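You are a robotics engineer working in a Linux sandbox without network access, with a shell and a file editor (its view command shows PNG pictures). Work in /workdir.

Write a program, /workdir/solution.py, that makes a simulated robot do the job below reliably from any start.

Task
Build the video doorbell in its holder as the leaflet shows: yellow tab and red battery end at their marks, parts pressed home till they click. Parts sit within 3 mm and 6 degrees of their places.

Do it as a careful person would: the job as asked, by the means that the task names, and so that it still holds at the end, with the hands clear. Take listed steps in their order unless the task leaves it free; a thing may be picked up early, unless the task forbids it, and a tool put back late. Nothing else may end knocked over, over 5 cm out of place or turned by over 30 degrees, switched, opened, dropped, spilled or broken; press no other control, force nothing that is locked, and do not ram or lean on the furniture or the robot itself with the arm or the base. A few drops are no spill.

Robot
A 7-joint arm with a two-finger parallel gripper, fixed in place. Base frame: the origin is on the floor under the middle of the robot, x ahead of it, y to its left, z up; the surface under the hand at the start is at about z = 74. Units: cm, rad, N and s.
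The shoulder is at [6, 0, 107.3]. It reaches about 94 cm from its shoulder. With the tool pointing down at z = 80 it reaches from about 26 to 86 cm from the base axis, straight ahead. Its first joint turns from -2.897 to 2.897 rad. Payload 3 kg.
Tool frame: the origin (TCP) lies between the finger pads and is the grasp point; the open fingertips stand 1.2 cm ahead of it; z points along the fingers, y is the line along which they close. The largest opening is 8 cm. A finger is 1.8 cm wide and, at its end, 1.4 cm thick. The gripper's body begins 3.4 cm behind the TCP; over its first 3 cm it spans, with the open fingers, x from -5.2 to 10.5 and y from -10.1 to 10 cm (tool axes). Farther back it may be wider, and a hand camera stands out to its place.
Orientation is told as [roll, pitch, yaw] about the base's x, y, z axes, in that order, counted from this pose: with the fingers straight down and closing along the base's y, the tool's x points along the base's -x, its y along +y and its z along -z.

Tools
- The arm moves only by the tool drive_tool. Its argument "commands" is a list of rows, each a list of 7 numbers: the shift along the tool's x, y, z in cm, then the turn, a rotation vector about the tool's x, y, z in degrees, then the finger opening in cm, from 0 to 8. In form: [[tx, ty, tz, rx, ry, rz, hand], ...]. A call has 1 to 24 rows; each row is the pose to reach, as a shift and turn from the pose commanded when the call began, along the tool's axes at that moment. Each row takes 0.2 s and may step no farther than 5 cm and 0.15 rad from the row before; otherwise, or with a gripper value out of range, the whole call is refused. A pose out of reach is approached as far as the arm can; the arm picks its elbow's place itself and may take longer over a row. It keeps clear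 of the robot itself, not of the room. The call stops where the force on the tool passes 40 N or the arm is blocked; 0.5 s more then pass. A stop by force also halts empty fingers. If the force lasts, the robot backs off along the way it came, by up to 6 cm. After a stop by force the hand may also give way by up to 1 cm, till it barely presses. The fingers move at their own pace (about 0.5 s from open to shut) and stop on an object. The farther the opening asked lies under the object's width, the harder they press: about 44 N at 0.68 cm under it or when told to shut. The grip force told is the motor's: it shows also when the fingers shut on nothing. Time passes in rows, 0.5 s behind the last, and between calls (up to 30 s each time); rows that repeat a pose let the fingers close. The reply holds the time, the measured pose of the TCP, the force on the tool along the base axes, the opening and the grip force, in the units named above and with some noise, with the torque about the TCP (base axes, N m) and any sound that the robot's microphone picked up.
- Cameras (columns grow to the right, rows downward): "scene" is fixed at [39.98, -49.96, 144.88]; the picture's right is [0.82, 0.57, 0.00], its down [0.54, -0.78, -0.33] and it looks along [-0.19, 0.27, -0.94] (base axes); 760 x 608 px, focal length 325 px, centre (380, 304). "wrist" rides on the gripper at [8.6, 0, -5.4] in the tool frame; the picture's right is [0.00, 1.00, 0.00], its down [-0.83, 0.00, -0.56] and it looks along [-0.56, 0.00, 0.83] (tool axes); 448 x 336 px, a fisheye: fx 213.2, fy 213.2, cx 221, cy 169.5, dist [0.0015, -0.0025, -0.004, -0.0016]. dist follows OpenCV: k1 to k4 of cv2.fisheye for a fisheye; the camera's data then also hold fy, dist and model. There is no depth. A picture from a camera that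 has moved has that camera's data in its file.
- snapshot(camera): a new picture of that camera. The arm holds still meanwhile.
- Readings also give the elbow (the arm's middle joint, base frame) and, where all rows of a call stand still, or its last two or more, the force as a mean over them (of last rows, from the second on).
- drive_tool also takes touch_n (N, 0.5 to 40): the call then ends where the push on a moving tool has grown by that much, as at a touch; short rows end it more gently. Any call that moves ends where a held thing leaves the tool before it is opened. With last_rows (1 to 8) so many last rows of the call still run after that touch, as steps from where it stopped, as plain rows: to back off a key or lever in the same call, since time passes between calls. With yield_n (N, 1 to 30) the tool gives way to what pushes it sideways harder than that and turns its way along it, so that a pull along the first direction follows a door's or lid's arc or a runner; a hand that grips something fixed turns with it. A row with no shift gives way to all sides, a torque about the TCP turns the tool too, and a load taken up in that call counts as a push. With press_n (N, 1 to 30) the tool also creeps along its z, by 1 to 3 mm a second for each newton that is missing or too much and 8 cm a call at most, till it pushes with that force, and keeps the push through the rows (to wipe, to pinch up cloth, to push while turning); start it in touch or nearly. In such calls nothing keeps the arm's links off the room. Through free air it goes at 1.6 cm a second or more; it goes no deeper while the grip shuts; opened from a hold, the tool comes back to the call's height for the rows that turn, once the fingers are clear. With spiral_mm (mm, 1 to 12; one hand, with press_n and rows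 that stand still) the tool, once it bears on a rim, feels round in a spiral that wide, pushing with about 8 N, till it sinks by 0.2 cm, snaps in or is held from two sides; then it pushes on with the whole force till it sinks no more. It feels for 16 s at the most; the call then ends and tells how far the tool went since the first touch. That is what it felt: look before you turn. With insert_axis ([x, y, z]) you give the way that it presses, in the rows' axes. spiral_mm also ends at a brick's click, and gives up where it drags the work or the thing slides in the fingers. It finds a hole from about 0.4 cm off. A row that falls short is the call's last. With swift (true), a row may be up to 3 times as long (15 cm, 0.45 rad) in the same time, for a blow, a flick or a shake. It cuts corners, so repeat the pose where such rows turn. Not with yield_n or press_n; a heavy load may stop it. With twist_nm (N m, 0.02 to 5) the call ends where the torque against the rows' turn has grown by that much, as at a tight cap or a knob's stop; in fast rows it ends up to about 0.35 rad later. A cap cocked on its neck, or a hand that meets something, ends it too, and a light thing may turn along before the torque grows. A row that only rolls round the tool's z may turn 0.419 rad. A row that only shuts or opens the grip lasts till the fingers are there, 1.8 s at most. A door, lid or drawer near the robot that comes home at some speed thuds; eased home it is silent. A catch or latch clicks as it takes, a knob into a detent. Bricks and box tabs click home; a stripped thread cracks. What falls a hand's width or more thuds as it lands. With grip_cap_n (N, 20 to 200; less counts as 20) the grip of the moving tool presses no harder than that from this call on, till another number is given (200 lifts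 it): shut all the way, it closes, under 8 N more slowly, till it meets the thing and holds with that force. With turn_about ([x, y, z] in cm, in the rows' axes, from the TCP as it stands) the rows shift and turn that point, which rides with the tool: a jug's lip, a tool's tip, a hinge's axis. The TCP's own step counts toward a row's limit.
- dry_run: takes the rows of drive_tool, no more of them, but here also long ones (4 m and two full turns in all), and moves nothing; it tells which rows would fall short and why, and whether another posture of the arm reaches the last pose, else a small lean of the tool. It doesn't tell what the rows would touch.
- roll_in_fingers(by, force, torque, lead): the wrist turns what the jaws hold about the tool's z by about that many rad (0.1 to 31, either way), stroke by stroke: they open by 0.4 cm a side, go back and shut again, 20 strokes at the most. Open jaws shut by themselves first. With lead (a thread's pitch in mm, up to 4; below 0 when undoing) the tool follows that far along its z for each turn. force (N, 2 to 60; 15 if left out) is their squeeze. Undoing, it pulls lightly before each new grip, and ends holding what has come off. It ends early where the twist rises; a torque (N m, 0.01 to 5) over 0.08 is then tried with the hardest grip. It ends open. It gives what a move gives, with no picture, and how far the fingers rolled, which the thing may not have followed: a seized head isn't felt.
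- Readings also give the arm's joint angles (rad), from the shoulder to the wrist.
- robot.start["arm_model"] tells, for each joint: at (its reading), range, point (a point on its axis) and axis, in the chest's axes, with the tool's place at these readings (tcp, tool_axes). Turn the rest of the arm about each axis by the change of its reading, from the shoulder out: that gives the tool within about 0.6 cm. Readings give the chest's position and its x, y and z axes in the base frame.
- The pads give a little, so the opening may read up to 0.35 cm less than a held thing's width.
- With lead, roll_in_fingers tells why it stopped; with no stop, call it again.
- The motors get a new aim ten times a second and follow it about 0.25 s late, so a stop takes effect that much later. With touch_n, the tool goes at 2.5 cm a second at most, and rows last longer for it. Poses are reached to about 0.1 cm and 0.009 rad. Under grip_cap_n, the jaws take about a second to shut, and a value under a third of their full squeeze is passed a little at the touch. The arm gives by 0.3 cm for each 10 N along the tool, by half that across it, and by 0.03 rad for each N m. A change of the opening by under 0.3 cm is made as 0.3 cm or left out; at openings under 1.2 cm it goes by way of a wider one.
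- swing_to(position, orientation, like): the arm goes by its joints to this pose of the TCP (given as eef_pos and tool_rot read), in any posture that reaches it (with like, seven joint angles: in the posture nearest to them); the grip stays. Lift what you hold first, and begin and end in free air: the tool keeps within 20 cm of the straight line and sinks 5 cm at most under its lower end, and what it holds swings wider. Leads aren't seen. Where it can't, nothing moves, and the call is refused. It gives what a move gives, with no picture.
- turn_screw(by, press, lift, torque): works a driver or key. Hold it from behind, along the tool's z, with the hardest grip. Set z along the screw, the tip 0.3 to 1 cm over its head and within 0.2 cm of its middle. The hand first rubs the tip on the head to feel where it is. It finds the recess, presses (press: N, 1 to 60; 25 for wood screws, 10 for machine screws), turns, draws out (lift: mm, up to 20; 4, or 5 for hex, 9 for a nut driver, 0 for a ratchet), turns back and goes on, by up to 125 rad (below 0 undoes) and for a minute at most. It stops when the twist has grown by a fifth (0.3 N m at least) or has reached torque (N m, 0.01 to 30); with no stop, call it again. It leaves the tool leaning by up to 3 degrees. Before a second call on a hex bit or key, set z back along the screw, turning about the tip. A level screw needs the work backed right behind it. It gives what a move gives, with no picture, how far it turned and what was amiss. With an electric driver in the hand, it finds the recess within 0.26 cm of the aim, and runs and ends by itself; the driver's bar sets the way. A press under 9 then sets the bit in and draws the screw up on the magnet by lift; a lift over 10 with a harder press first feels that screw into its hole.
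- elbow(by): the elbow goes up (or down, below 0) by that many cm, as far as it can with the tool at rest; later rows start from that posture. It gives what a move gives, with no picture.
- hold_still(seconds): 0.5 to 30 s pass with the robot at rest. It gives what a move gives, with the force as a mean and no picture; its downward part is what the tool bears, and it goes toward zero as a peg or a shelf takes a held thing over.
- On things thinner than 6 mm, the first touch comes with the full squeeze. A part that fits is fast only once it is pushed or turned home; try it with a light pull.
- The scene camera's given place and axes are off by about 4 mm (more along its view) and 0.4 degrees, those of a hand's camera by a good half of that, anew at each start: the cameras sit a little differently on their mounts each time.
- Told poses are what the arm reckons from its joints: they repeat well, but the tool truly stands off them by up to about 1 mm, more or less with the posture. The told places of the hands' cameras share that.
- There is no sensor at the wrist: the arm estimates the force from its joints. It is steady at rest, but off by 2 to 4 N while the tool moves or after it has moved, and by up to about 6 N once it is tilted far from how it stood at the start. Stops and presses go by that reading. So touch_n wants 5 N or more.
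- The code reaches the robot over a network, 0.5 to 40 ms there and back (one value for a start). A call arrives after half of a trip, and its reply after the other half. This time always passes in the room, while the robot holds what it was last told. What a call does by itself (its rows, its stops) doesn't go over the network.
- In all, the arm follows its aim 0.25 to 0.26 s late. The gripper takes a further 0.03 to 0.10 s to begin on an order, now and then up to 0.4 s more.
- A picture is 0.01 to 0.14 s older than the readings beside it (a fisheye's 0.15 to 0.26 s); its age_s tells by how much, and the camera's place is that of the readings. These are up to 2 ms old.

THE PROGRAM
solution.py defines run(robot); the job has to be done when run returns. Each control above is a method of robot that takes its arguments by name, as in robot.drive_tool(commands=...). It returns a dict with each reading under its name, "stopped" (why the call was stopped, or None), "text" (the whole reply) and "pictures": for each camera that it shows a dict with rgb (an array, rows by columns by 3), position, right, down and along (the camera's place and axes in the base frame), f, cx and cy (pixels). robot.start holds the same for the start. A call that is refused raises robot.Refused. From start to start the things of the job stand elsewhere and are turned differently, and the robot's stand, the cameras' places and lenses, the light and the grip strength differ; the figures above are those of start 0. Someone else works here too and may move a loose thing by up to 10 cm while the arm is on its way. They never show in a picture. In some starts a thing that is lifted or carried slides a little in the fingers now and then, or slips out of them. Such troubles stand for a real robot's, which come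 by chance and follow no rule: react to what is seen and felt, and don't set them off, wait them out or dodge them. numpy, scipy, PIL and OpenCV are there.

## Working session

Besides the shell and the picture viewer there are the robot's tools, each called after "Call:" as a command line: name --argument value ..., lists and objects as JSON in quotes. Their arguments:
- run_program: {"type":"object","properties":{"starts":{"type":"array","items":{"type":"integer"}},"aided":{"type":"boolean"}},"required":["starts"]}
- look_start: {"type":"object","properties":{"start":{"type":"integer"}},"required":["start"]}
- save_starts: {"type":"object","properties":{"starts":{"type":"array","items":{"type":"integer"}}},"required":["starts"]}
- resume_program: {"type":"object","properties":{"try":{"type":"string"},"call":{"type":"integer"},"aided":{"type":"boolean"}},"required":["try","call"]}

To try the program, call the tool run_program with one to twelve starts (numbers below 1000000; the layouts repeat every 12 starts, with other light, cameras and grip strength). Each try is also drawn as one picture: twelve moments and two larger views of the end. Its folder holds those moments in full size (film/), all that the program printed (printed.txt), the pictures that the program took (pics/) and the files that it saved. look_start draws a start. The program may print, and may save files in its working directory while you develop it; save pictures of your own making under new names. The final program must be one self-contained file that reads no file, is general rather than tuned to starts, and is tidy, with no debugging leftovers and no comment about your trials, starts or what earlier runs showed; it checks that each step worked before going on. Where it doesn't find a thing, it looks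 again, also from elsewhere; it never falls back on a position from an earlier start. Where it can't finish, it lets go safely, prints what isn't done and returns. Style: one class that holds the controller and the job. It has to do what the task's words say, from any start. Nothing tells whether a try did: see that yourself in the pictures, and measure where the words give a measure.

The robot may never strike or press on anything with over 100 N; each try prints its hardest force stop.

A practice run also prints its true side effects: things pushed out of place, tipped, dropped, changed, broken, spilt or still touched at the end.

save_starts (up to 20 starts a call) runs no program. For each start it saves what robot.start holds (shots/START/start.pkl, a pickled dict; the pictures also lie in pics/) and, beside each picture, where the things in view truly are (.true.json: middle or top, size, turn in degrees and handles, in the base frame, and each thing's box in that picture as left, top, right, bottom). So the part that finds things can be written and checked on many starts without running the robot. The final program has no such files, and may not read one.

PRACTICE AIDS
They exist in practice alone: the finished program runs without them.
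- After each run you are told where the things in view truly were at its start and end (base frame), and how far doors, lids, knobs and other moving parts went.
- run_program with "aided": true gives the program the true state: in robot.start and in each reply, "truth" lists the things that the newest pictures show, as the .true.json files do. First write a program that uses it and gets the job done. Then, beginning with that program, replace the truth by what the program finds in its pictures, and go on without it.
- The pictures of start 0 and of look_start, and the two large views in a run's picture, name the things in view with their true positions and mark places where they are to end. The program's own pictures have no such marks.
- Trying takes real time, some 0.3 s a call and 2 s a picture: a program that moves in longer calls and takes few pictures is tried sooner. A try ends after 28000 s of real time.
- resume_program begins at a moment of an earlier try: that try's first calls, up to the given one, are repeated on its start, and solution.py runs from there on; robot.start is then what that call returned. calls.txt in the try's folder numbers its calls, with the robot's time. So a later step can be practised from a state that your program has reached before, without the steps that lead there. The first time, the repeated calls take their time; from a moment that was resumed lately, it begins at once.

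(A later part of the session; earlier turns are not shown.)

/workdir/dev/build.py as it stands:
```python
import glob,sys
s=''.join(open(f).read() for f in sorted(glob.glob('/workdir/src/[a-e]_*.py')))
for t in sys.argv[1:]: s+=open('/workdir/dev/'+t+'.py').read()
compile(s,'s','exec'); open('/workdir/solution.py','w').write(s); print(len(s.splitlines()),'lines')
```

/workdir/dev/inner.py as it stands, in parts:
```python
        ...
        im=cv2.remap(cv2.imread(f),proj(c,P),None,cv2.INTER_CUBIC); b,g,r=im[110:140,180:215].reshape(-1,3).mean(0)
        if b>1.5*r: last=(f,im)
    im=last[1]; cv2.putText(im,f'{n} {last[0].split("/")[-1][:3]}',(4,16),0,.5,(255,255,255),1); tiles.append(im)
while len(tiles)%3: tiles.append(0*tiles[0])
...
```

View /workdir/v/a.png

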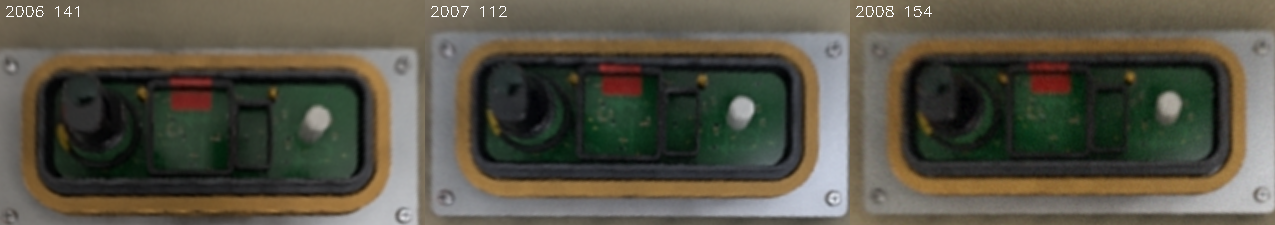

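Call:
run_program --starts '[51000,51013,51026,51039,51052,51065,51078,51091,51104,51117,51130,51143]'

```text
start 51000: the program ran to its end; ended at 603 s after 324 calls; force stops 0; side effects: none; picture: runs/041_start51000/film.png
truly, at the start (base frame, cm): doorbell board middle [67.6, -28.5, 76.4], turned 134.0 degrees; speaker middle [55.1, -41.5, 75.6], turned -153.0 degrees; light ring middle [9.6, -70.4, 76.0], turned -91.0 degrees; lens seal middle [35.7, -39.2, 74.8], turned 79.0 degrees; doorbell module middle [26.6, -37.8, 75.0], turned 155.0 degrees; battery middle [27.2, -30.5, 74.8], turned 112.0 degrees; bell button middle [33.2, -57.6, 75.3], turned -71.0 degrees; doorbell cover middle [17.6, -63.1, 76.0], turned -137.0 degrees; lens bezel middle [68.3, -39.5, 74.5], turned -95.0 degrees; doorbell shell middle [38.1, -47.9, 75.4], turned -135.0 degrees; kit tray middle [14.2, -61.5, 74.8], turned -134.0 degrees; leaflet middle [55.0, -69.4, 87.3], turned -125.0 degrees; kit tray middle [55.4, -30.6, 74.8], turned -135.0 degrees
truly, at the end (base frame, cm): light ring middle [35.1, -51.0, 76.9], turned 12.0 degrees; bell button middle [35.1, -51.0, 77.3], turned 97.0 degrees; doorbell cover middle [38.0, -48.0, 76.9], turned -135.0 degrees; lens bezel middle [41.0, -45.0, 78.4], turned -38.0 degrees; doorbell shell middle [38.0, -48.0, 75.4], turned -135.0 degrees; leaflet middle [55.0, -69.4, 87.3], turned -125.0 degrees; kit tray middle [55.3, -30.7, 74.8], turned -135.0 degrees; kit tray middle [14.2, -61.5, 74.8], turned -134.0 degrees
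Setback: the module slid in the fingers.
Setback: the module slipped out of the fingers.
Setback: the module slipped out of the fingers.
The doorbell is built.

start 51013: the program ran to its end; ended at 487 s after 281 calls; force stops 0; side effects: none; picture: runs/041_start51013/film.png
truly, at the start (base frame, cm): doorbell board middle [61.0, 21.8, 75.5], turned 67.0 degrees; speaker middle [59.7, 31.2, 75.6], turned -26.0 degrees; light ring middle [75.7, -21.5, 75.2], turned -11.0 degrees; lens seal middle [57.7, -30.6, 75.6], turned 38.0 degrees; doorbell module middle [48.3, -0.7, 75.0], turned 48.0 degrees; battery middle [42.2, 27.6, 74.8], turned -134.0 degrees; bell button middle [39.5, -6.3, 74.9], turned 95.0 degrees; doorbell cover middle [64.4, -25.3, 76.0], turned -93.0 degrees; lens bezel middle [63.0, 14.9, 75.3], turned -104.0 degrees; doorbell shell middle [60.8, -2.0, 75.4], turned -90.0 degrees; kit tray middle [60.8, -26.5, 74.8], turned -90.0 degrees; kit tray middle [62.0, 22.3, 74.8], turned -89.0 degrees
truly, at the end (base frame, cm): light ring middle [60.8, -6.3, 76.9], turned 82.0 degrees; bell button middle [60.7, -6.2, 77.3], turned 165.0 degrees; doorbell cover middle [60.8, -2.0, 76.9], turned -90.0 degrees; lens bezel middle [60.8, 2.2, 78.4], turned -59.0 degrees; doorbell shell middle [60.8, -2.0, 75.4], turned -90.0 degrees; kit tray middle [62.0, 22.3, 74.8], turned -89.0 degrees; leaflet middle [85.7, 9.5, 87.3], turned -88.0 degrees; kit tray middle [60.8, -26.5, 74.8], turned -90.0 degrees
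The doorbell is built.

start 51026: the program ran to its end; ended at 488 s after 298 calls; force stops 1, the hardest at 40 N; side effects: none; picture: runs/041_start51026/film.png
truly, at the start (base frame, cm): doorbell board middle [60.7, 27.6, 74.7], turned 6.0 degrees; speaker middle [76.4, -3.0, 74.8], turned -131.0 degrees; light ring middle [68.4, -24.9, 75.2], turned 160.0 degrees; lens seal middle [75.5, -8.2, 74.8], turned -121.0 degrees; doorbell module middle [77.7, -20.0, 75.0], turned -105.0 degrees; battery middle [51.8, 10.4, 74.8], turned -19.0 degrees; bell button middle [57.8, -41.7, 75.7], turned 152.0 degrees; doorbell cover middle [54.1, -12.7, 75.2], turned 113.0 degrees; lens bezel middle [38.6, 9.7, 74.5], turned -150.0 degrees; doorbell shell middle [65.8, -12.0, 75.4], turned -90.0 degrees; kit tray middle [52.5, -36.1, 74.8], turned -98.0 degrees; kit tray middle [65.8, 12.5, 74.8], turned -90.0 degrees
truly, at the end (base frame, cm): light ring middle [65.8, -16.2, 76.9], turned -103.0 degrees; bell button middle [65.8, -16.2, 77.3], turned -109.0 degrees; doorbell cover middle [65.8, -11.9, 76.9], turned -90.0 degrees; lens bezel middle [65.8, -7.7, 78.4], turned -80.0 degrees; doorbell shell middle [65.8, -11.9, 75.4], turned -90.0 degrees; leaflet middle [91.8, -8.3, 87.3], turned -90.0 degrees; kit tray middle [65.8, 12.5, 74.8], turned -90.0 degrees; kit tray middle [52.5, -36.1, 74.8], turned -98.0 degrees
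The doorbell is built.

start 51039: the program ran to its end; ended at 756 s after 441 calls; force stops 0; side effects: none; picture: runs/041_start51039/film.png
truly, at the start (base frame, cm): doorbell board middle [19.9, 70.0, 76.0], turned -141.0 degrees; speaker middle [38.7, 76.5, 74.8], turned 131.0 degrees; light ring middle [68.2, 20.6, 76.0], turned -154.0 degrees; lens seal middle [43.3, 35.9, 74.8], turned 38.0 degrees; doorbell module middle [37.2, 41.5, 75.0], turned 138.0 degrees; battery middle [55.9, 60.8, 74.8], turned -66.0 degrees; bell button middle [34.0, 44.7, 74.9], turned -133.0 degrees; doorbell cover middle [68.5, 32.5, 76.0], turned -68.0 degrees; lens bezel middle [17.3, 40.0, 74.5], turned -162.0 degrees; kit tray middle [65.8, 29.9, 74.8], turned -65.0 degrees; doorbell shell middle [44.4, 48.6, 75.4], turned -45.0 degrees
truly, at the end (base frame, cm): light ring middle [47.3, 45.6, 76.9], turned -67.0 degrees; bell button middle [47.3, 45.6, 77.3], turned -78.0 degrees; doorbell cover middle [44.4, 48.6, 76.9], turned -45.0 degrees; lens bezel middle [41.4, 51.6, 78.4], turned -119.0 degrees; doorbell shell middle [44.4, 48.6, 75.4], turned -45.0 degrees; leaflet middle [69.9, 65.9, 87.3], turned -46.0 degrees; kit tray middle [27.1, 66.0, 74.8], turned -45.0 degrees; kit tray middle [65.8, 29.9, 74.8], turned -65.0 degrees
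Setback: the board slipped out of the fingers.
Setback: the module slid in the fingers.
Setback: the battery slipped out of the fingers.
Setback: the battery slipped out of the fingers.
Setback: the light ring slipped out of the fingers.
The doorbell is built.

start 51052: the program ran to its end; ended at 588 s after 319 calls; force stops 0; side effects: none; picture: runs/041_start51052/film.png
truly, at the start (base frame, cm): doorbell board middle [72.8, 50.5, 76.4], turned 174.0 degrees; speaker middle [62.2, 18.7, 74.8], turned -48.0 degrees; light ring middle [84.7, -17.1, 75.2], turned -129.0 degrees; lens seal middle [47.7, -20.3, 74.8], turned -66.0 degrees; doorbell module middle [82.8, 13.4, 75.0], turned 44.0 degrees; battery middle [65.0, 34.9, 75.6], turned -96.0 degrees; bell button middle [79.6, 18.0, 74.9], turned 9.0 degrees; doorbell cover middle [74.2, -11.8, 76.0], turned -93.0 degrees; lens bezel middle [60.3, 23.6, 74.5], turned 168.0 degrees; kit tray middle [70.5, -12.9, 74.8], turned -90.0 degrees
truly, at the end (base frame, cm): light ring middle [70.8, 8.8, 76.9], turned -72.0 degrees; bell button middle [70.8, 8.8, 77.3], turned 59.0 degrees; doorbell cover middle [70.8, 13.0, 76.9], turned -90.0 degrees; lens bezel middle [70.8, 17.2, 78.4], turned -149.0 degrees; doorbell shell middle [70.8, 13.0, 75.4], turned -90.0 degrees; kit tray middle [64.6, 40.7, 74.8], turned -89.0 degrees; leaflet middle [99.2, 10.3, 87.3], turned -87.0 degrees; kit tray middle [70.5, -12.9, 74.8], turned -90.0 degrees
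Setback: the fingers did not close on the module as planned.
The doorbell is built.

start 51065: the program ran to its end; ended at 497 s after 283 calls; force stops 0; side effects: none; picture: runs/041_start51065/film.png
truly, at the start (base frame, cm): doorbell board middle [68.5, 9.4, 76.4], turned -96.0 degrees; speaker middle [45.8, 25.9, 74.8], turned 47.0 degrees; light ring middle [36.0, -31.0, 75.2], turned 8.0 degrees; lens seal middle [42.8, -26.4, 74.8], turned 163.0 degrees; doorbell module middle [48.3, -10.1, 75.0], turned 129.0 degrees; battery middle [59.7, 30.6, 75.6], turned 6.0 degrees; bell button middle [46.7, -4.2, 74.9], turned -20.0 degrees; doorbell cover middle [65.4, -31.8, 76.0], turned -95.0 degrees; lens bezel middle [60.0, 21.6, 75.3], turned 5.0 degrees; doorbell shell middle [60.8, -7.0, 75.4], turned -90.0 degrees; kit tray middle [62.0, 21.0, 74.8], turned -94.0 degrees; leaflet middle [85.6, -1.1, 87.3], turned -86.0 degrees
truly, at the end (base frame, cm): light ring middle [60.7, -11.3, 76.9], turned 131.0 degrees; bell button middle [60.7, -11.3, 77.3], turned 49.0 degrees; doorbell cover middle [60.8, -7.0, 76.9], turned -90.0 degrees; lens bezel middle [60.8, -2.8, 78.4], turned 57.0 degrees; doorbell shell middle [60.8, -7.0, 75.4], turned -90.0 degrees; leaflet middle [85.6, -1.1, 87.3], turned -86.0 degrees; kit tray middle [62.0, 20.8, 74.8], turned -94.0 degrees; kit tray middle [61.8, -32.9, 74.8], turned -92.0 degrees
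The doorbell is built.

start 51078: the program ran to its end; ended at 496 s after 283 calls; force stops 0; side effects: none; picture: runs/041_start51078/film.png
truly, at the start (base frame, cm): doorbell board middle [49.6, 53.0, 75.2], turned -13.0 degrees; speaker middle [22.1, 47.5, 74.8], turned 33.0 degrees; light ring middle [64.9, 3.6, 75.2], turned 142.0 degrees; lens seal middle [61.4, 49.0, 74.8], turned -149.0 degrees; doorbell module middle [34.3, 63.2, 75.8], turned 162.0 degrees; battery middle [21.1, 70.1, 75.6], turned 67.0 degrees; bell button middle [74.5, 25.4, 75.7], turned 150.0 degrees; doorbell cover middle [63.7, 23.0, 76.0], turned 120.0 degrees; lens bezel middle [40.7, 35.7, 74.5], turned 140.0 degrees; kit tray middle [27.4, 66.2, 74.8], turned -43.0 degrees; doorbell shell middle [47.9, 45.1, 75.4], turned -45.0 degrees
truly, at the end (base frame, cm): light ring middle [50.9, 42.2, 76.9], turned -112.0 degrees; bell button middle [50.9, 42.2, 77.3], turned -123.0 degrees; doorbell cover middle [47.9, 45.1, 76.9], turned -45.0 degrees; lens bezel middle [45.0, 48.1, 78.4], turned -146.0 degrees; doorbell shell middle [47.9, 45.1, 75.4], turned -45.0 degrees; leaflet middle [62.3, 68.4, 87.3], turned -48.0 degrees; kit tray middle [27.4, 66.2, 74.8], turned -43.0 degrees; kit tray middle [63.6, 27.5, 74.8], turned -48.0 degrees
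The doorbell is built.

start 51091: the program ran to its end; ended at 445 s after 264 calls; force stops 0; side effects: none; picture: runs/041_start51091/film.png
truly, at the start (base frame, cm): doorbell board middle [21.7, 48.4, 76.4], turned 81.0 degrees; speaker middle [49.7, 57.4, 74.8], turned 119.0 degrees; light ring middle [76.5, 20.6, 76.0], turned 91.0 degrees; lens seal middle [36.5, 34.5, 74.8], turned -52.0 degrees; doorbell module middle [53.6, 51.1, 75.0], turned 57.0 degrees; battery middle [11.3, 65.4, 74.8], turned 116.0 degrees; bell button middle [40.8, 39.7, 74.9], turned -153.0 degrees; doorbell cover middle [61.3, 18.6, 76.0], turned 156.0 degrees; lens bezel middle [41.2, 66.3, 74.5], turned 179.0 degrees; kit tray middle [67.0, 22.7, 74.8], turned -15.0 degrees; doorbell shell middle [47.9, 45.1, 75.4], turned -45.0 degrees
truly, at the end (base frame, cm): light ring middle [50.9, 42.2, 76.9], turned -164.0 degrees; bell button middle [50.9, 42.1, 77.3], turned -96.0 degrees; doorbell cover middle [47.9, 45.2, 76.9], turned -46.0 degrees; lens bezel middle [45.0, 48.2, 78.4], turned -132.0 degrees; doorbell shell middle [47.9, 45.2, 75.4], turned -45.0 degrees; leaflet middle [64.4, 68.5, 87.3], turned -44.0 degrees; kit tray middle [27.5, 56.8, 74.8], turned -49.0 degrees; kit tray middle [67.0, 22.7, 74.8], turned -15.0 degrees
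The doorbell is built.

start 51104: the program ran to its end; ended at 487 s after 297 calls; force stops 0; side effects: none; picture: runs/041_start51104/film.png
truly, at the start (base frame, cm): doorbell board middle [59.4, 23.9, 76.0], turned -9.0 degrees; speaker middle [49.5, 12.6, 74.8], turned 143.0 degrees; light ring middle [47.4, -3.9, 75.2], turned 117.0 degrees; lens seal middle [58.2, -45.3, 74.8], turned -140.0 degrees; doorbell module middle [68.9, 2.4, 75.0], turned 146.0 degrees; battery middle [66.9, 16.5, 75.6], turned -102.0 degrees; bell button middle [50.0, 1.3, 74.9], turned 150.0 degrees; doorbell cover middle [58.4, -25.4, 76.0], turned 154.0 degrees; lens bezel middle [48.7, 7.1, 74.5], turned -21.0 degrees; doorbell shell middle [60.8, -2.0, 75.4], turned -90.0 degrees; kit tray middle [64.2, 25.8, 74.8], turned -93.0 degrees
truly, at the end (base frame, cm): light ring middle [60.8, -6.3, 76.9], turned -173.0 degrees; bell button middle [60.8, -6.3, 77.3], turned -154.0 degrees; doorbell cover middle [60.8, -2.1, 76.9], turned -90.0 degrees; lens bezel middle [60.8, 2.1, 78.4], turned 44.0 degrees; doorbell shell middle [60.8, -2.1, 75.4], turned -90.0 degrees; leaflet middle [86.3, -11.0, 87.3], turned -86.0 degrees; kit tray middle [59.9, -25.4, 74.8], turned -90.0 degrees; kit tray middle [64.2, 25.8, 74.8], turned -93.0 degrees
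Setback: the battery slipped out of the fingers.
Setback: the seal slipped out of the fingers.
The doorbell is built.

start 51117: the program ran to its end; ended at 462 s after 302 calls; force stops 0; side effects: none; picture: runs/041_start51117/film.png
truly, at the start (base frame, cm): doorbell board middle [54.9, 21.3, 76.4], turned -142.0 degrees; speaker middle [66.9, 34.5, 75.6], turned 118.0 degrees; light ring middle [82.7, -19.3, 75.2], turned -83.0 degrees; lens seal middle [51.0, -6.7, 74.8], turned 133.0 degrees; doorbell module middle [49.8, 11.9, 75.0], turned -129.0 degrees; battery middle [63.3, 40.2, 75.6], turned -43.0 degrees; bell button middle [59.5, -7.3, 75.3], turned -70.0 degrees; doorbell cover middle [54.6, -25.2, 76.0], turned -38.0 degrees; lens bezel middle [72.0, 8.6, 74.5], turned -177.0 degrees; kit tray middle [57.2, -24.3, 74.8], turned -71.0 degrees
truly, at the end (base frame, cm): light ring middle [60.9, -1.2, 76.9], turned -3.0 degrees; bell button middle [60.9, -1.2, 77.3], turned -67.0 degrees; doorbell cover middle [60.8, 3.0, 76.9], turned -90.0 degrees; lens bezel middle [60.8, 7.2, 78.4], turned -115.0 degrees; doorbell shell middle [60.8, 3.0, 75.4], turned -90.0 degrees; leaflet middle [88.4, 13.7, 87.3], turned -91.0 degrees; kit tray middle [57.2, -24.3, 74.8], turned -71.0 degrees; kit tray middle [63.2, 30.9, 74.8], turned -104.0 degrees
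Setback: the fingers did not close on the light ring as planned.
Setback: the light ring slipped out of the fingers.
The doorbell is built.

start 51130: the program ran to its end; ended at 608 s after 351 calls; force stops 0; side effects: none; picture: runs/041_start51130/film.png
truly, at the start (base frame, cm): doorbell board middle [18.4, 55.1, 75.6], turned 160.0 degrees; speaker middle [39.2, 51.1, 74.8], turned 170.0 degrees; light ring middle [37.8, 41.7, 75.2], turned -76.0 degrees; lens seal middle [46.8, 31.9, 74.8], turned -21.0 degrees; doorbell module middle [51.8, 61.2, 75.0], turned 158.0 degrees; battery middle [24.7, 82.9, 74.8], turned 83.0 degrees; bell button middle [55.0, 47.0, 74.9], turned -171.0 degrees; doorbell cover middle [69.9, 32.9, 76.0], turned -48.0 degrees; lens bezel middle [31.3, 52.8, 75.3], turned -8.0 degrees; doorbell shell middle [47.9, 45.1, 75.4], turned -45.0 degrees
truly, at the end (base frame, cm): light ring middle [50.9, 42.1, 76.9], turned -2.0 degrees; bell button middle [50.9, 42.1, 77.3], turned -95.0 degrees; doorbell cover middle [47.9, 45.1, 76.9], turned -46.0 degrees; lens bezel middle [45.0, 48.1, 78.4], turned 65.0 degrees; doorbell shell middle [47.9, 45.1, 75.4], turned -45.0 degrees; leaflet middle [72.8, 59.6, 87.3], turned -47.0 degrees; kit tray middle [68.2, 29.5, 74.8], turned -45.0 degrees; kit tray middle [30.6, 62.4, 74.8], turned -45.0 degrees
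Setback: the board slipped out of the fingers.
The doorbell is built.

start 51143: the program ran to its end; ended at 613 s after 353 calls; force stops 0; side effects: none; picture: runs/041_start51143/film.png
truly, at the start (base frame, cm): doorbell board middle [46.2, 33.8, 74.7], turned 129.0 degrees; speaker middle [62.9, 47.4, 74.8], turned 158.0 degrees; light ring middle [75.6, 27.0, 75.2], turned -69.0 degrees; lens seal middle [64.6, 41.4, 74.8], turned -33.0 degrees; doorbell module middle [55.3, 52.1, 75.0], turned -166.0 degrees; battery middle [33.7, 50.3, 75.6], turned -55.0 degrees; bell button middle [56.1, 28.1, 74.9], turned -119.0 degrees; doorbell cover middle [70.4, 20.6, 76.0], turned 157.0 degrees; lens bezel middle [14.3, 49.6, 74.5], turned 59.0 degrees; doorbell shell middle [51.5, 41.6, 75.4], turned -45.0 degrees; kit tray middle [66.8, 19.3, 74.8], turned -43.0 degrees
truly, at the end (base frame, cm): light ring middle [54.5, 38.6, 76.9], turned 18.0 degrees; bell button middle [54.5, 38.6, 77.3], turned -122.0 degrees; doorbell cover middle [51.5, 41.6, 76.9], turned -45.0 degrees; lens bezel middle [48.6, 44.6, 78.4], turned 99.0 degrees; doorbell shell middle [51.5, 41.6, 75.4], turned -45.0 degrees; leaflet middle [72.7, 59.0, 87.3], turned -42.0 degrees; kit tray middle [34.1, 58.9, 74.8], turned -45.0 degrees; kit tray middle [66.8, 19.3, 74.8], turned -43.0 degrees
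Setback: the speaker slipped out of the fingers.
Setback: the speaker slipped out of the fingers.
The doorbell is built.
```

```bash
cd /workdir/dev; python inner2.py 041; cp ../v/a.png ../v/b.png; python inner.py 041; cat ../runs/041_start51026/calls.txt | tr '\n' ';' | sed 's/ s drive_tool/d/g; s/ s snapshot/S/g' | cut -c500-; ls ../runs/041_start51026/film
```

```text
.6d;57 104.7d;58 105.9d;59 109.1d;60 110.4d;61 111.7d;62 113.1d;63 115.2d;64 115.3S;65 117.0d;66 117.1S;67 122.7d;68 122.7S;69 124.3d;70 126.2d;71 128.3d;72 128.4S;73 129.9d;74 133.9d;75 133.9S;76 135.5d;77 136.7d;78 139.1d;79 140.2d;80 141.7d;81 143.1d;82 144.2d;83 147.6d;84 147.6S;85 149.4d;86 149.4S;87 151.5d;88 151.5S;89 153.3d;90 153.3S;91 158.1d;92 158.1S;93 159.6d;94 161.5d;95 164.1d;96 164.1S;97 165.7d;98 168.0d;99 168.0S;100 169.6d;101 170.8d;102 173.1d;103 176.0d;104 177.1d;105 178.3d;106 179.7d;107 181.6d;108 181.7S;109 183.4d;110 183.5S;111 185.7d;112 185.7S;113 187.5d;114 187.5S;115 191.1d;116 191.1S;117 192.6d;118 194.5d;119 196.7d;120 196.7S;121 198.2d;122 201.2d;123 201.2S;124 202.8d;125 203.9d;126 206.2d;127 209.1d;128 210.3d;129 212.4d;130 213.8d;131 214.9d;132 218.2d;133 218.3S;134 220.1d;135 220.1S;136 221.9d;137 221.9S;138 223.7d;139 223.8S;140 238.1d;141 238.1S;142 239.5d;143 241.5d;144 243.6d;145 243.6S;146 245.2d;147 248.6d;148 249.7d;149 252.9d;150 254.5d;151 255.8d;152 257.1d;153 259.9d;154 259.9S;155 261.7d;156 261.7S;157 265.7d;158 265.7S;159 267.1d;160 269.1d;161 271.2d;162 271.2S;163 272.8d;164 277.5d;165 277.6S;166 279.1d;167 280.3d;168 283.1d;169 284.2d;170 285.7d;171 287.1d;172 288.2d;173 291.8d;174 291.8S;175 293.6d;176 293.6S;177 296.2d;178 296.2S;179 298.0d;180 298.0S;181 301.3d;182 301.4S;183 302.8d;184 304.7d;185 306.9d;186 306.9S;187 308.4d;188 312.2d;189 312.2S;190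 313.6d;191 314.8d;192 317.3d;193 320.2d;194 321.4d;195 323.8d;196 325.1d;197 326.2d;198 330.6d;199 330.6S;200 332.4d;201 332.4S;202 334.0d;203 334.1S;204 335.8d;205 335.9S;206 341.6d;207 341.6S;208 348.6d;209 350.5d;210 352.6d;211 352.7S;212 354.2d;213 358.0d;214 358.0S;215 359.2d;216 360.3d;217 365.2d;218 366.3d;219 367.9d;220 369.2d;221 370.3d;222 374.5d;223 374.5S;224 376.3d;225 376.3S;226 377.9d;227 378.0S;228 379.8d;229 379.8S;230 382.4d;231 382.5S;232 383.9d;233 385.9d;234 388.2d;235 388.2S;236 389.8d;237 393.1d;238 393.2S;239 394.4d;240 395.5d;241 398.4d;242 399.6d;243 401.1d;244 402.5d;245 406.6d;246 406.6S;247 408.4d;248 408.5S;249 410.3d;250 410.3S;251 412.1d;252 412.1S;253 417.1d;254 417.1S;255 418.6d;256 420.5d;257 422.7d;258 422.7S;259 424.3d;260 429.4d;261 429.4S;262 430.6d;263 431.8d;264 436.5d;265 439.4d;266 440.6d;267 442.6d;268 443.9d;269 445.0d;270 449.0d;271 449.0S;272 450.8d;273 450.8S;274 453.6d;275 453.7S;276 455.4d;277 455.5S;278 458.0d;279 458.0S;280 459.4d;281 461.4d;282 463.5d;283 463.6S;284 465.1d;285 468.5d;286 468.5S;287 469.7d;288 470.8d;289 473.4d;290 476.3d;291 477.4d;292 479.4d;293 480.8d;294 484.7d;295 484.7S;296 486.5d;297 486.5S;298 488.1d;
00_0s.png
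01_24s.png
02_43s.png
03_93s.png
04_117s.png
05_149s.png
06_177s.png
07_222s.png
08_283s.png
09_350s.png
10_412s.png
11_488s.png
```

View /workdir/v/a.png

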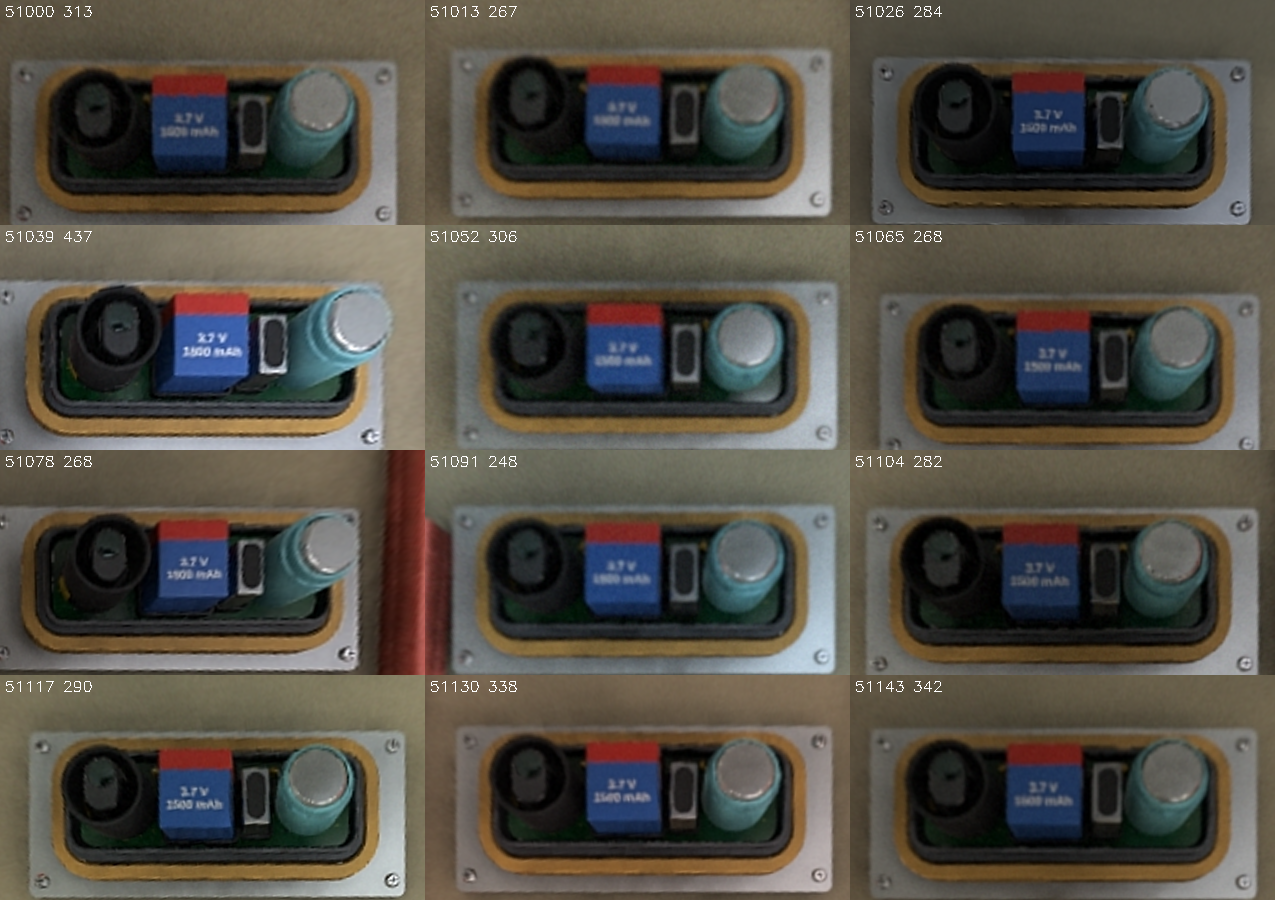

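View /workdir/v/b.png

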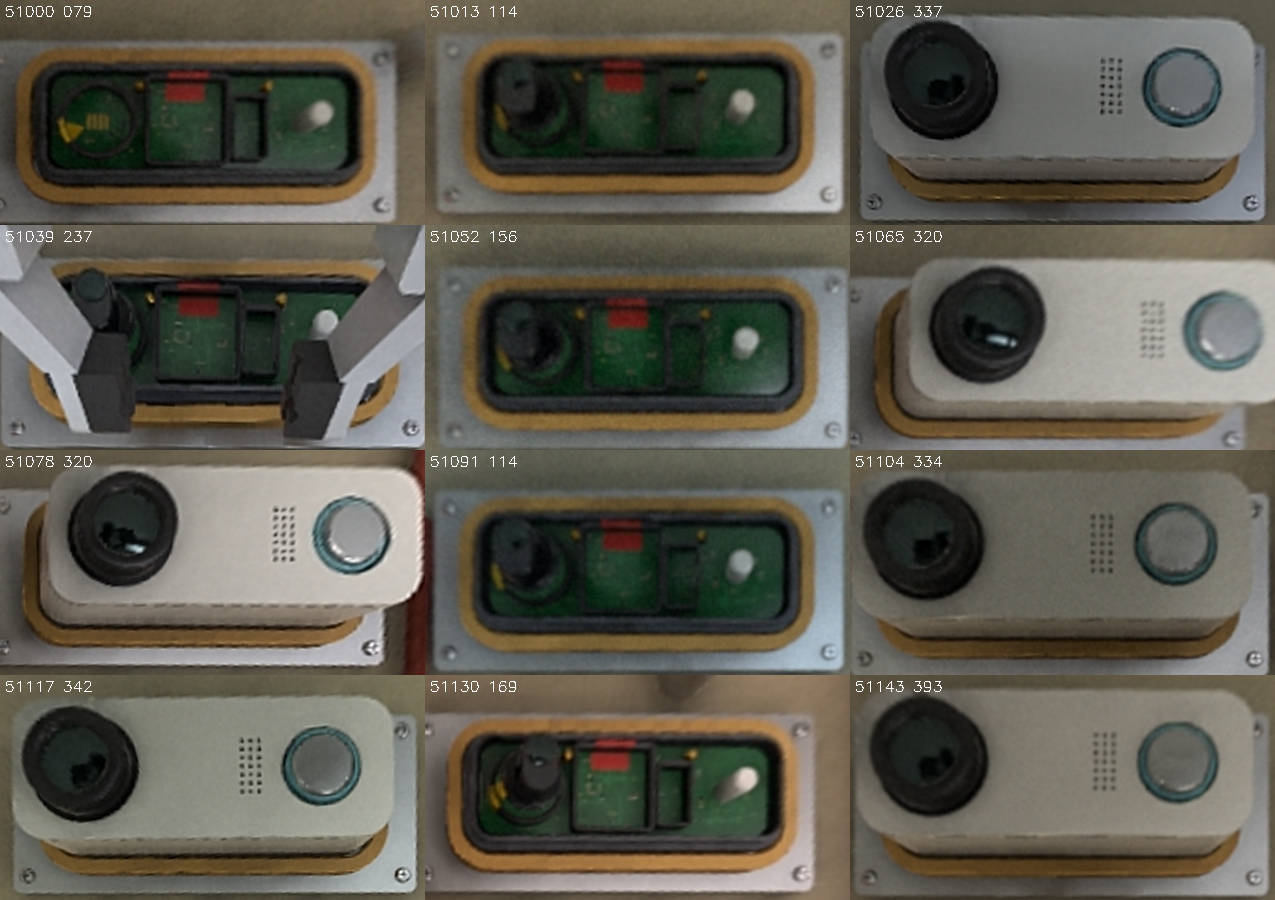

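```bash
cd /workdir/dev; python - <<'E'
s=open('inner.py').read()
s=s.replace("        if b>1.5*r: last=(f,im)\n","        if b>1.5*r and b>50 and last is None and (im.max(2)<2).mean()<.02: last=(f,im)\n").replace('77.2','76.6')
open('inner2.py','w').write(s)
E
python inner2.py 041; python build.py tail
```

```text
1506 lines
```

View /workdir/v/a.png

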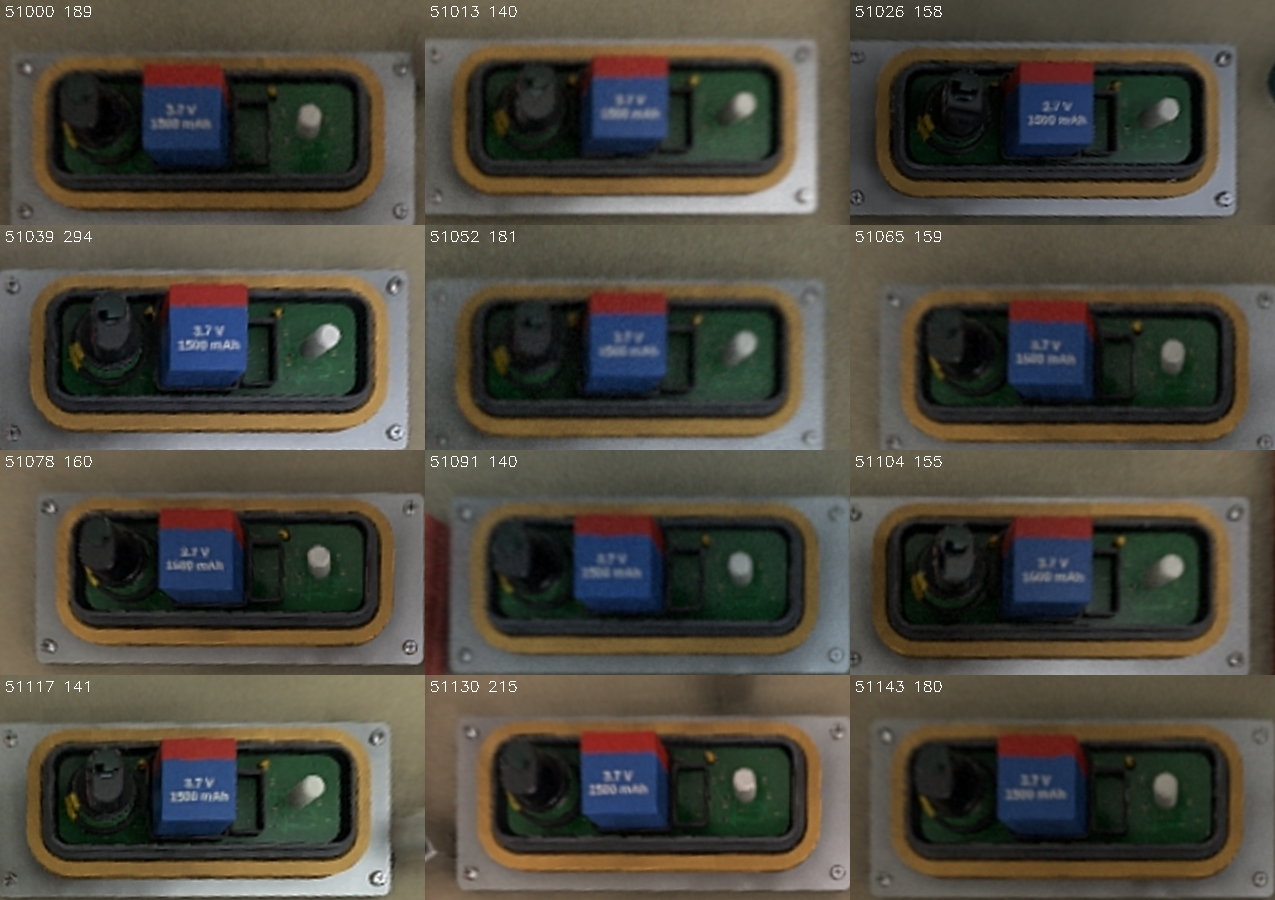

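Call:
run_program --starts '[51026]' --aided true

```text
start 51026: the program ran to its end; ended at 506 s after 300 calls; force stops 0; side effects: none; picture: runs/042_start51026/film.png
truly, at the start (base frame, cm): doorbell board middle [60.7, 27.6, 74.7], turned 6.0 degrees; speaker middle [76.4, -3.0, 74.8], turned -131.0 degrees; light ring middle [68.4, -24.9, 75.2], turned 160.0 degrees; lens seal middle [75.5, -8.2, 74.8], turned -121.0 degrees; doorbell module middle [77.7, -20.0, 75.0], turned -105.0 degrees; battery middle [51.8, 10.4, 74.8], turned -19.0 degrees; bell button middle [57.8, -41.7, 75.7], turned 152.0 degrees; doorbell cover middle [54.1, -12.7, 75.2], turned 113.0 degrees; lens bezel middle [38.6, 9.7, 74.5], turned -150.0 degrees; doorbell shell middle [65.8, -12.0, 75.4], turned -90.0 degrees; kit tray middle [52.5, -36.1, 74.8], turned -98.0 degrees; kit tray middle [65.8, 12.5, 74.8], turned -90.0 degrees
truly, at the end (base frame, cm): light ring middle [65.9, -16.2, 76.9], turned -104.0 degrees; bell button middle [65.9, -16.2, 77.3], turned -110.0 degrees; doorbell cover middle [65.8, -12.0, 76.9], turned -90.0 degrees; lens bezel middle [65.8, -7.8, 78.4], turned -83.0 degrees; doorbell shell middle [65.8, -12.0, 75.4], turned -90.0 degrees; leaflet middle [91.8, -8.3, 87.3], turned -90.0 degrees; kit tray middle [65.8, 12.5, 74.8], turned -90.0 degrees; kit tray middle [52.5, -36.1, 74.8], turned -98.0 degrees
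The doorbell is built.
```

```bash
cd /workdir/dev; python build.py; md5sum ../solution.py; grep -n -i -B2 -A2 -E "force|blocked" ../runs/042_start51026/trace.txt | cut -c1-220 | head -40
```

```text
1409 lines
49bf1d8b28b4b0b874f31df97efd3d96  ../solution.py
6- 49  70.1  inspect [60.9 27.5] score 1.80 level True z 0.03 tilt 0 [err 0.1 -0.1 -0.0 y-0 true tilt 0]
7- 56  97.1  pick direct False cost 3.6 lean 0 pitch 0 strain 0.0 room 0.41 kind 1 [err 0.1 -0.1 -0.0 y-0 true tilt 0] o 0.79
8: 59 104.8    call put_down {'touch_n': 5} ['stopped in row 13: the force on the tool changed by as much as was asked; the commanded po'] F [-1.  0.  4.] z 1.85 o 0.79 
9- 62 109.0  put_down tilt 0 lowest 0.03
10- 66 113.0  inspect [47.8  1. ] score 1.87 level True z -0.07 tilt 0 [err 0.0 -0.0 -0.1 y-0 true tilt 0]
11- 73 126.3  pick direct True cost 0.2 lean 0 pitch 0 strain 0.0 room 0.28 kind 0 [err 0.0 -0.0 -0.1 y-0 true tilt 0] o 3.58
12- 75 130.1  steady 1.00
13: 78 135.3    call insert {'touch_n': 6} ['stopped in row 10: the force on the tool changed by as much as was asked; the commanded po'] F [1. 0. 0.] z 3.37 o 3.58 
14- 78 135.3    at h 1.82 xy -0.01 0.04 F 0
15- 79 136.5    at h 1.82 xy -0.01 0.04 F -0
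--
20- 97 161.3  pick direct True cost 0.0 lean 0 pitch 0 strain 0.0 room 0.46 kind 0 [err -0.0 -0.1 0.1 y-4 true tilt 0] o 1.3
21- 99 163.6  steady 1.00
22:102 168.7    call insert {'touch_n': 6} ['stopped in row 9: the force on the tool changed by as much as was asked; the commanded pos'] F [ 1. -1.  1.] z 4.55 o 1.30 
23-102 168.7    at h 1.97 xy 0.02 0.07 F 1
24-103 185.8    call insert {'press_n': 10, 'spiral_mm': 4} [] F [5. 7. 5.] z 4.48 o 1.27 
--
33-123 212.4  pick direct True cost 0.1 lean 0 pitch 0 strain 0.0 room 0.53 kind 0 [err 0.0 -0.1 0.1 y-0 true tilt 0] o 3.12
34-125 215.3  steady 1.00
35:128 220.3    call insert {'touch_n': 6} ['stopped in row 8: the force on the tool changed by as much as was asked; the commanded pos'] F [ 1. -1.  1.] z 4.12 o 3.12 
36-128 220.3    at h 2.15 xy -0.04 0.10 F 1
37-129 230.1    call insert {'press_n': 10, 'spiral_mm': 4} ['stopped in row 3: it sank and bears again, or is held from two sides; the commanded pose i'] F [-1.  0.  2.] z 3.84 o 3.12 
--
45-142 247.4  inspect [76.5 -3.3] score 1.84 level True z 0.02 tilt 0 [err 0.0 -0.2 0.0 y-180 true tilt 0]
46-149 267.5  pick direct False cost 3.9 lean 2 pitch 2 strain 0.0 room 0.32 kind 1 [err 0.0 -0.2 0.0 y-180 true tilt 0] o 0.98
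47:152 275.3    call put_down {'touch_n': 5} ['stopped in row 14: the force on the tool changed by as much as was asked; the commanded po'] F [-0. -2.  0.] z 1.91 o 0.98 
48-155 279.5  put_down tilt 0 lowest -0.08
49-159 284.1  inspect [48.5  0.5] score 1.81 level True z -0.04 tilt 0 [err 0.1 -0.1 -0.0 y179 true tilt 0]
50-166 294.9  pick direct True cost 0.0 lean 0 pitch 0 strain 0.0 room 0.54 kind 0 [err 0.1 -0.1 -0.0 y179 true tilt 0] o 2.18
51-168 299.8  steady 1.00
52:171 304.9    call insert {'touch_n': 6} ['stopped in row 9: the force on the tool changed by as much as was asked; the commanded pos'] F [ 2.  0. -0.] z 4.22 o 2.18 
53-171 304.9    at h 2.19 xy 0.03 0.02 F -0
54-172 308.5    call insert {'press_n': 10, 'spiral_mm': 4} ['stopped in row 3: it sank and bears again, or is held from two sides; the commanded pose i'] F [0. 0. 1.] z 3.70 o 2.18 
--
61-191 333.6  pick direct True cost 0.0 lean 0 pitch 0 strain 0.0 room 0.58 kind 0 [err -0.0 -0.1 -0.1 y0 true tilt 0] o 2.06
62-193 337.4  steady 1.00
63:196 342.4    call insert {'touch_n': 6} ['stopped in row 10: the force on the tool changed by as much as was asked; the commanded po', 'snap'] F [-1. -1. -1.] z 4.34 o 2.06 
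64-196 342.4    at h 2.33 xy 0.03 0.04 F -1
65-197 343.6    at h 2.35 xy 0.04 0.05 F -2
--
```

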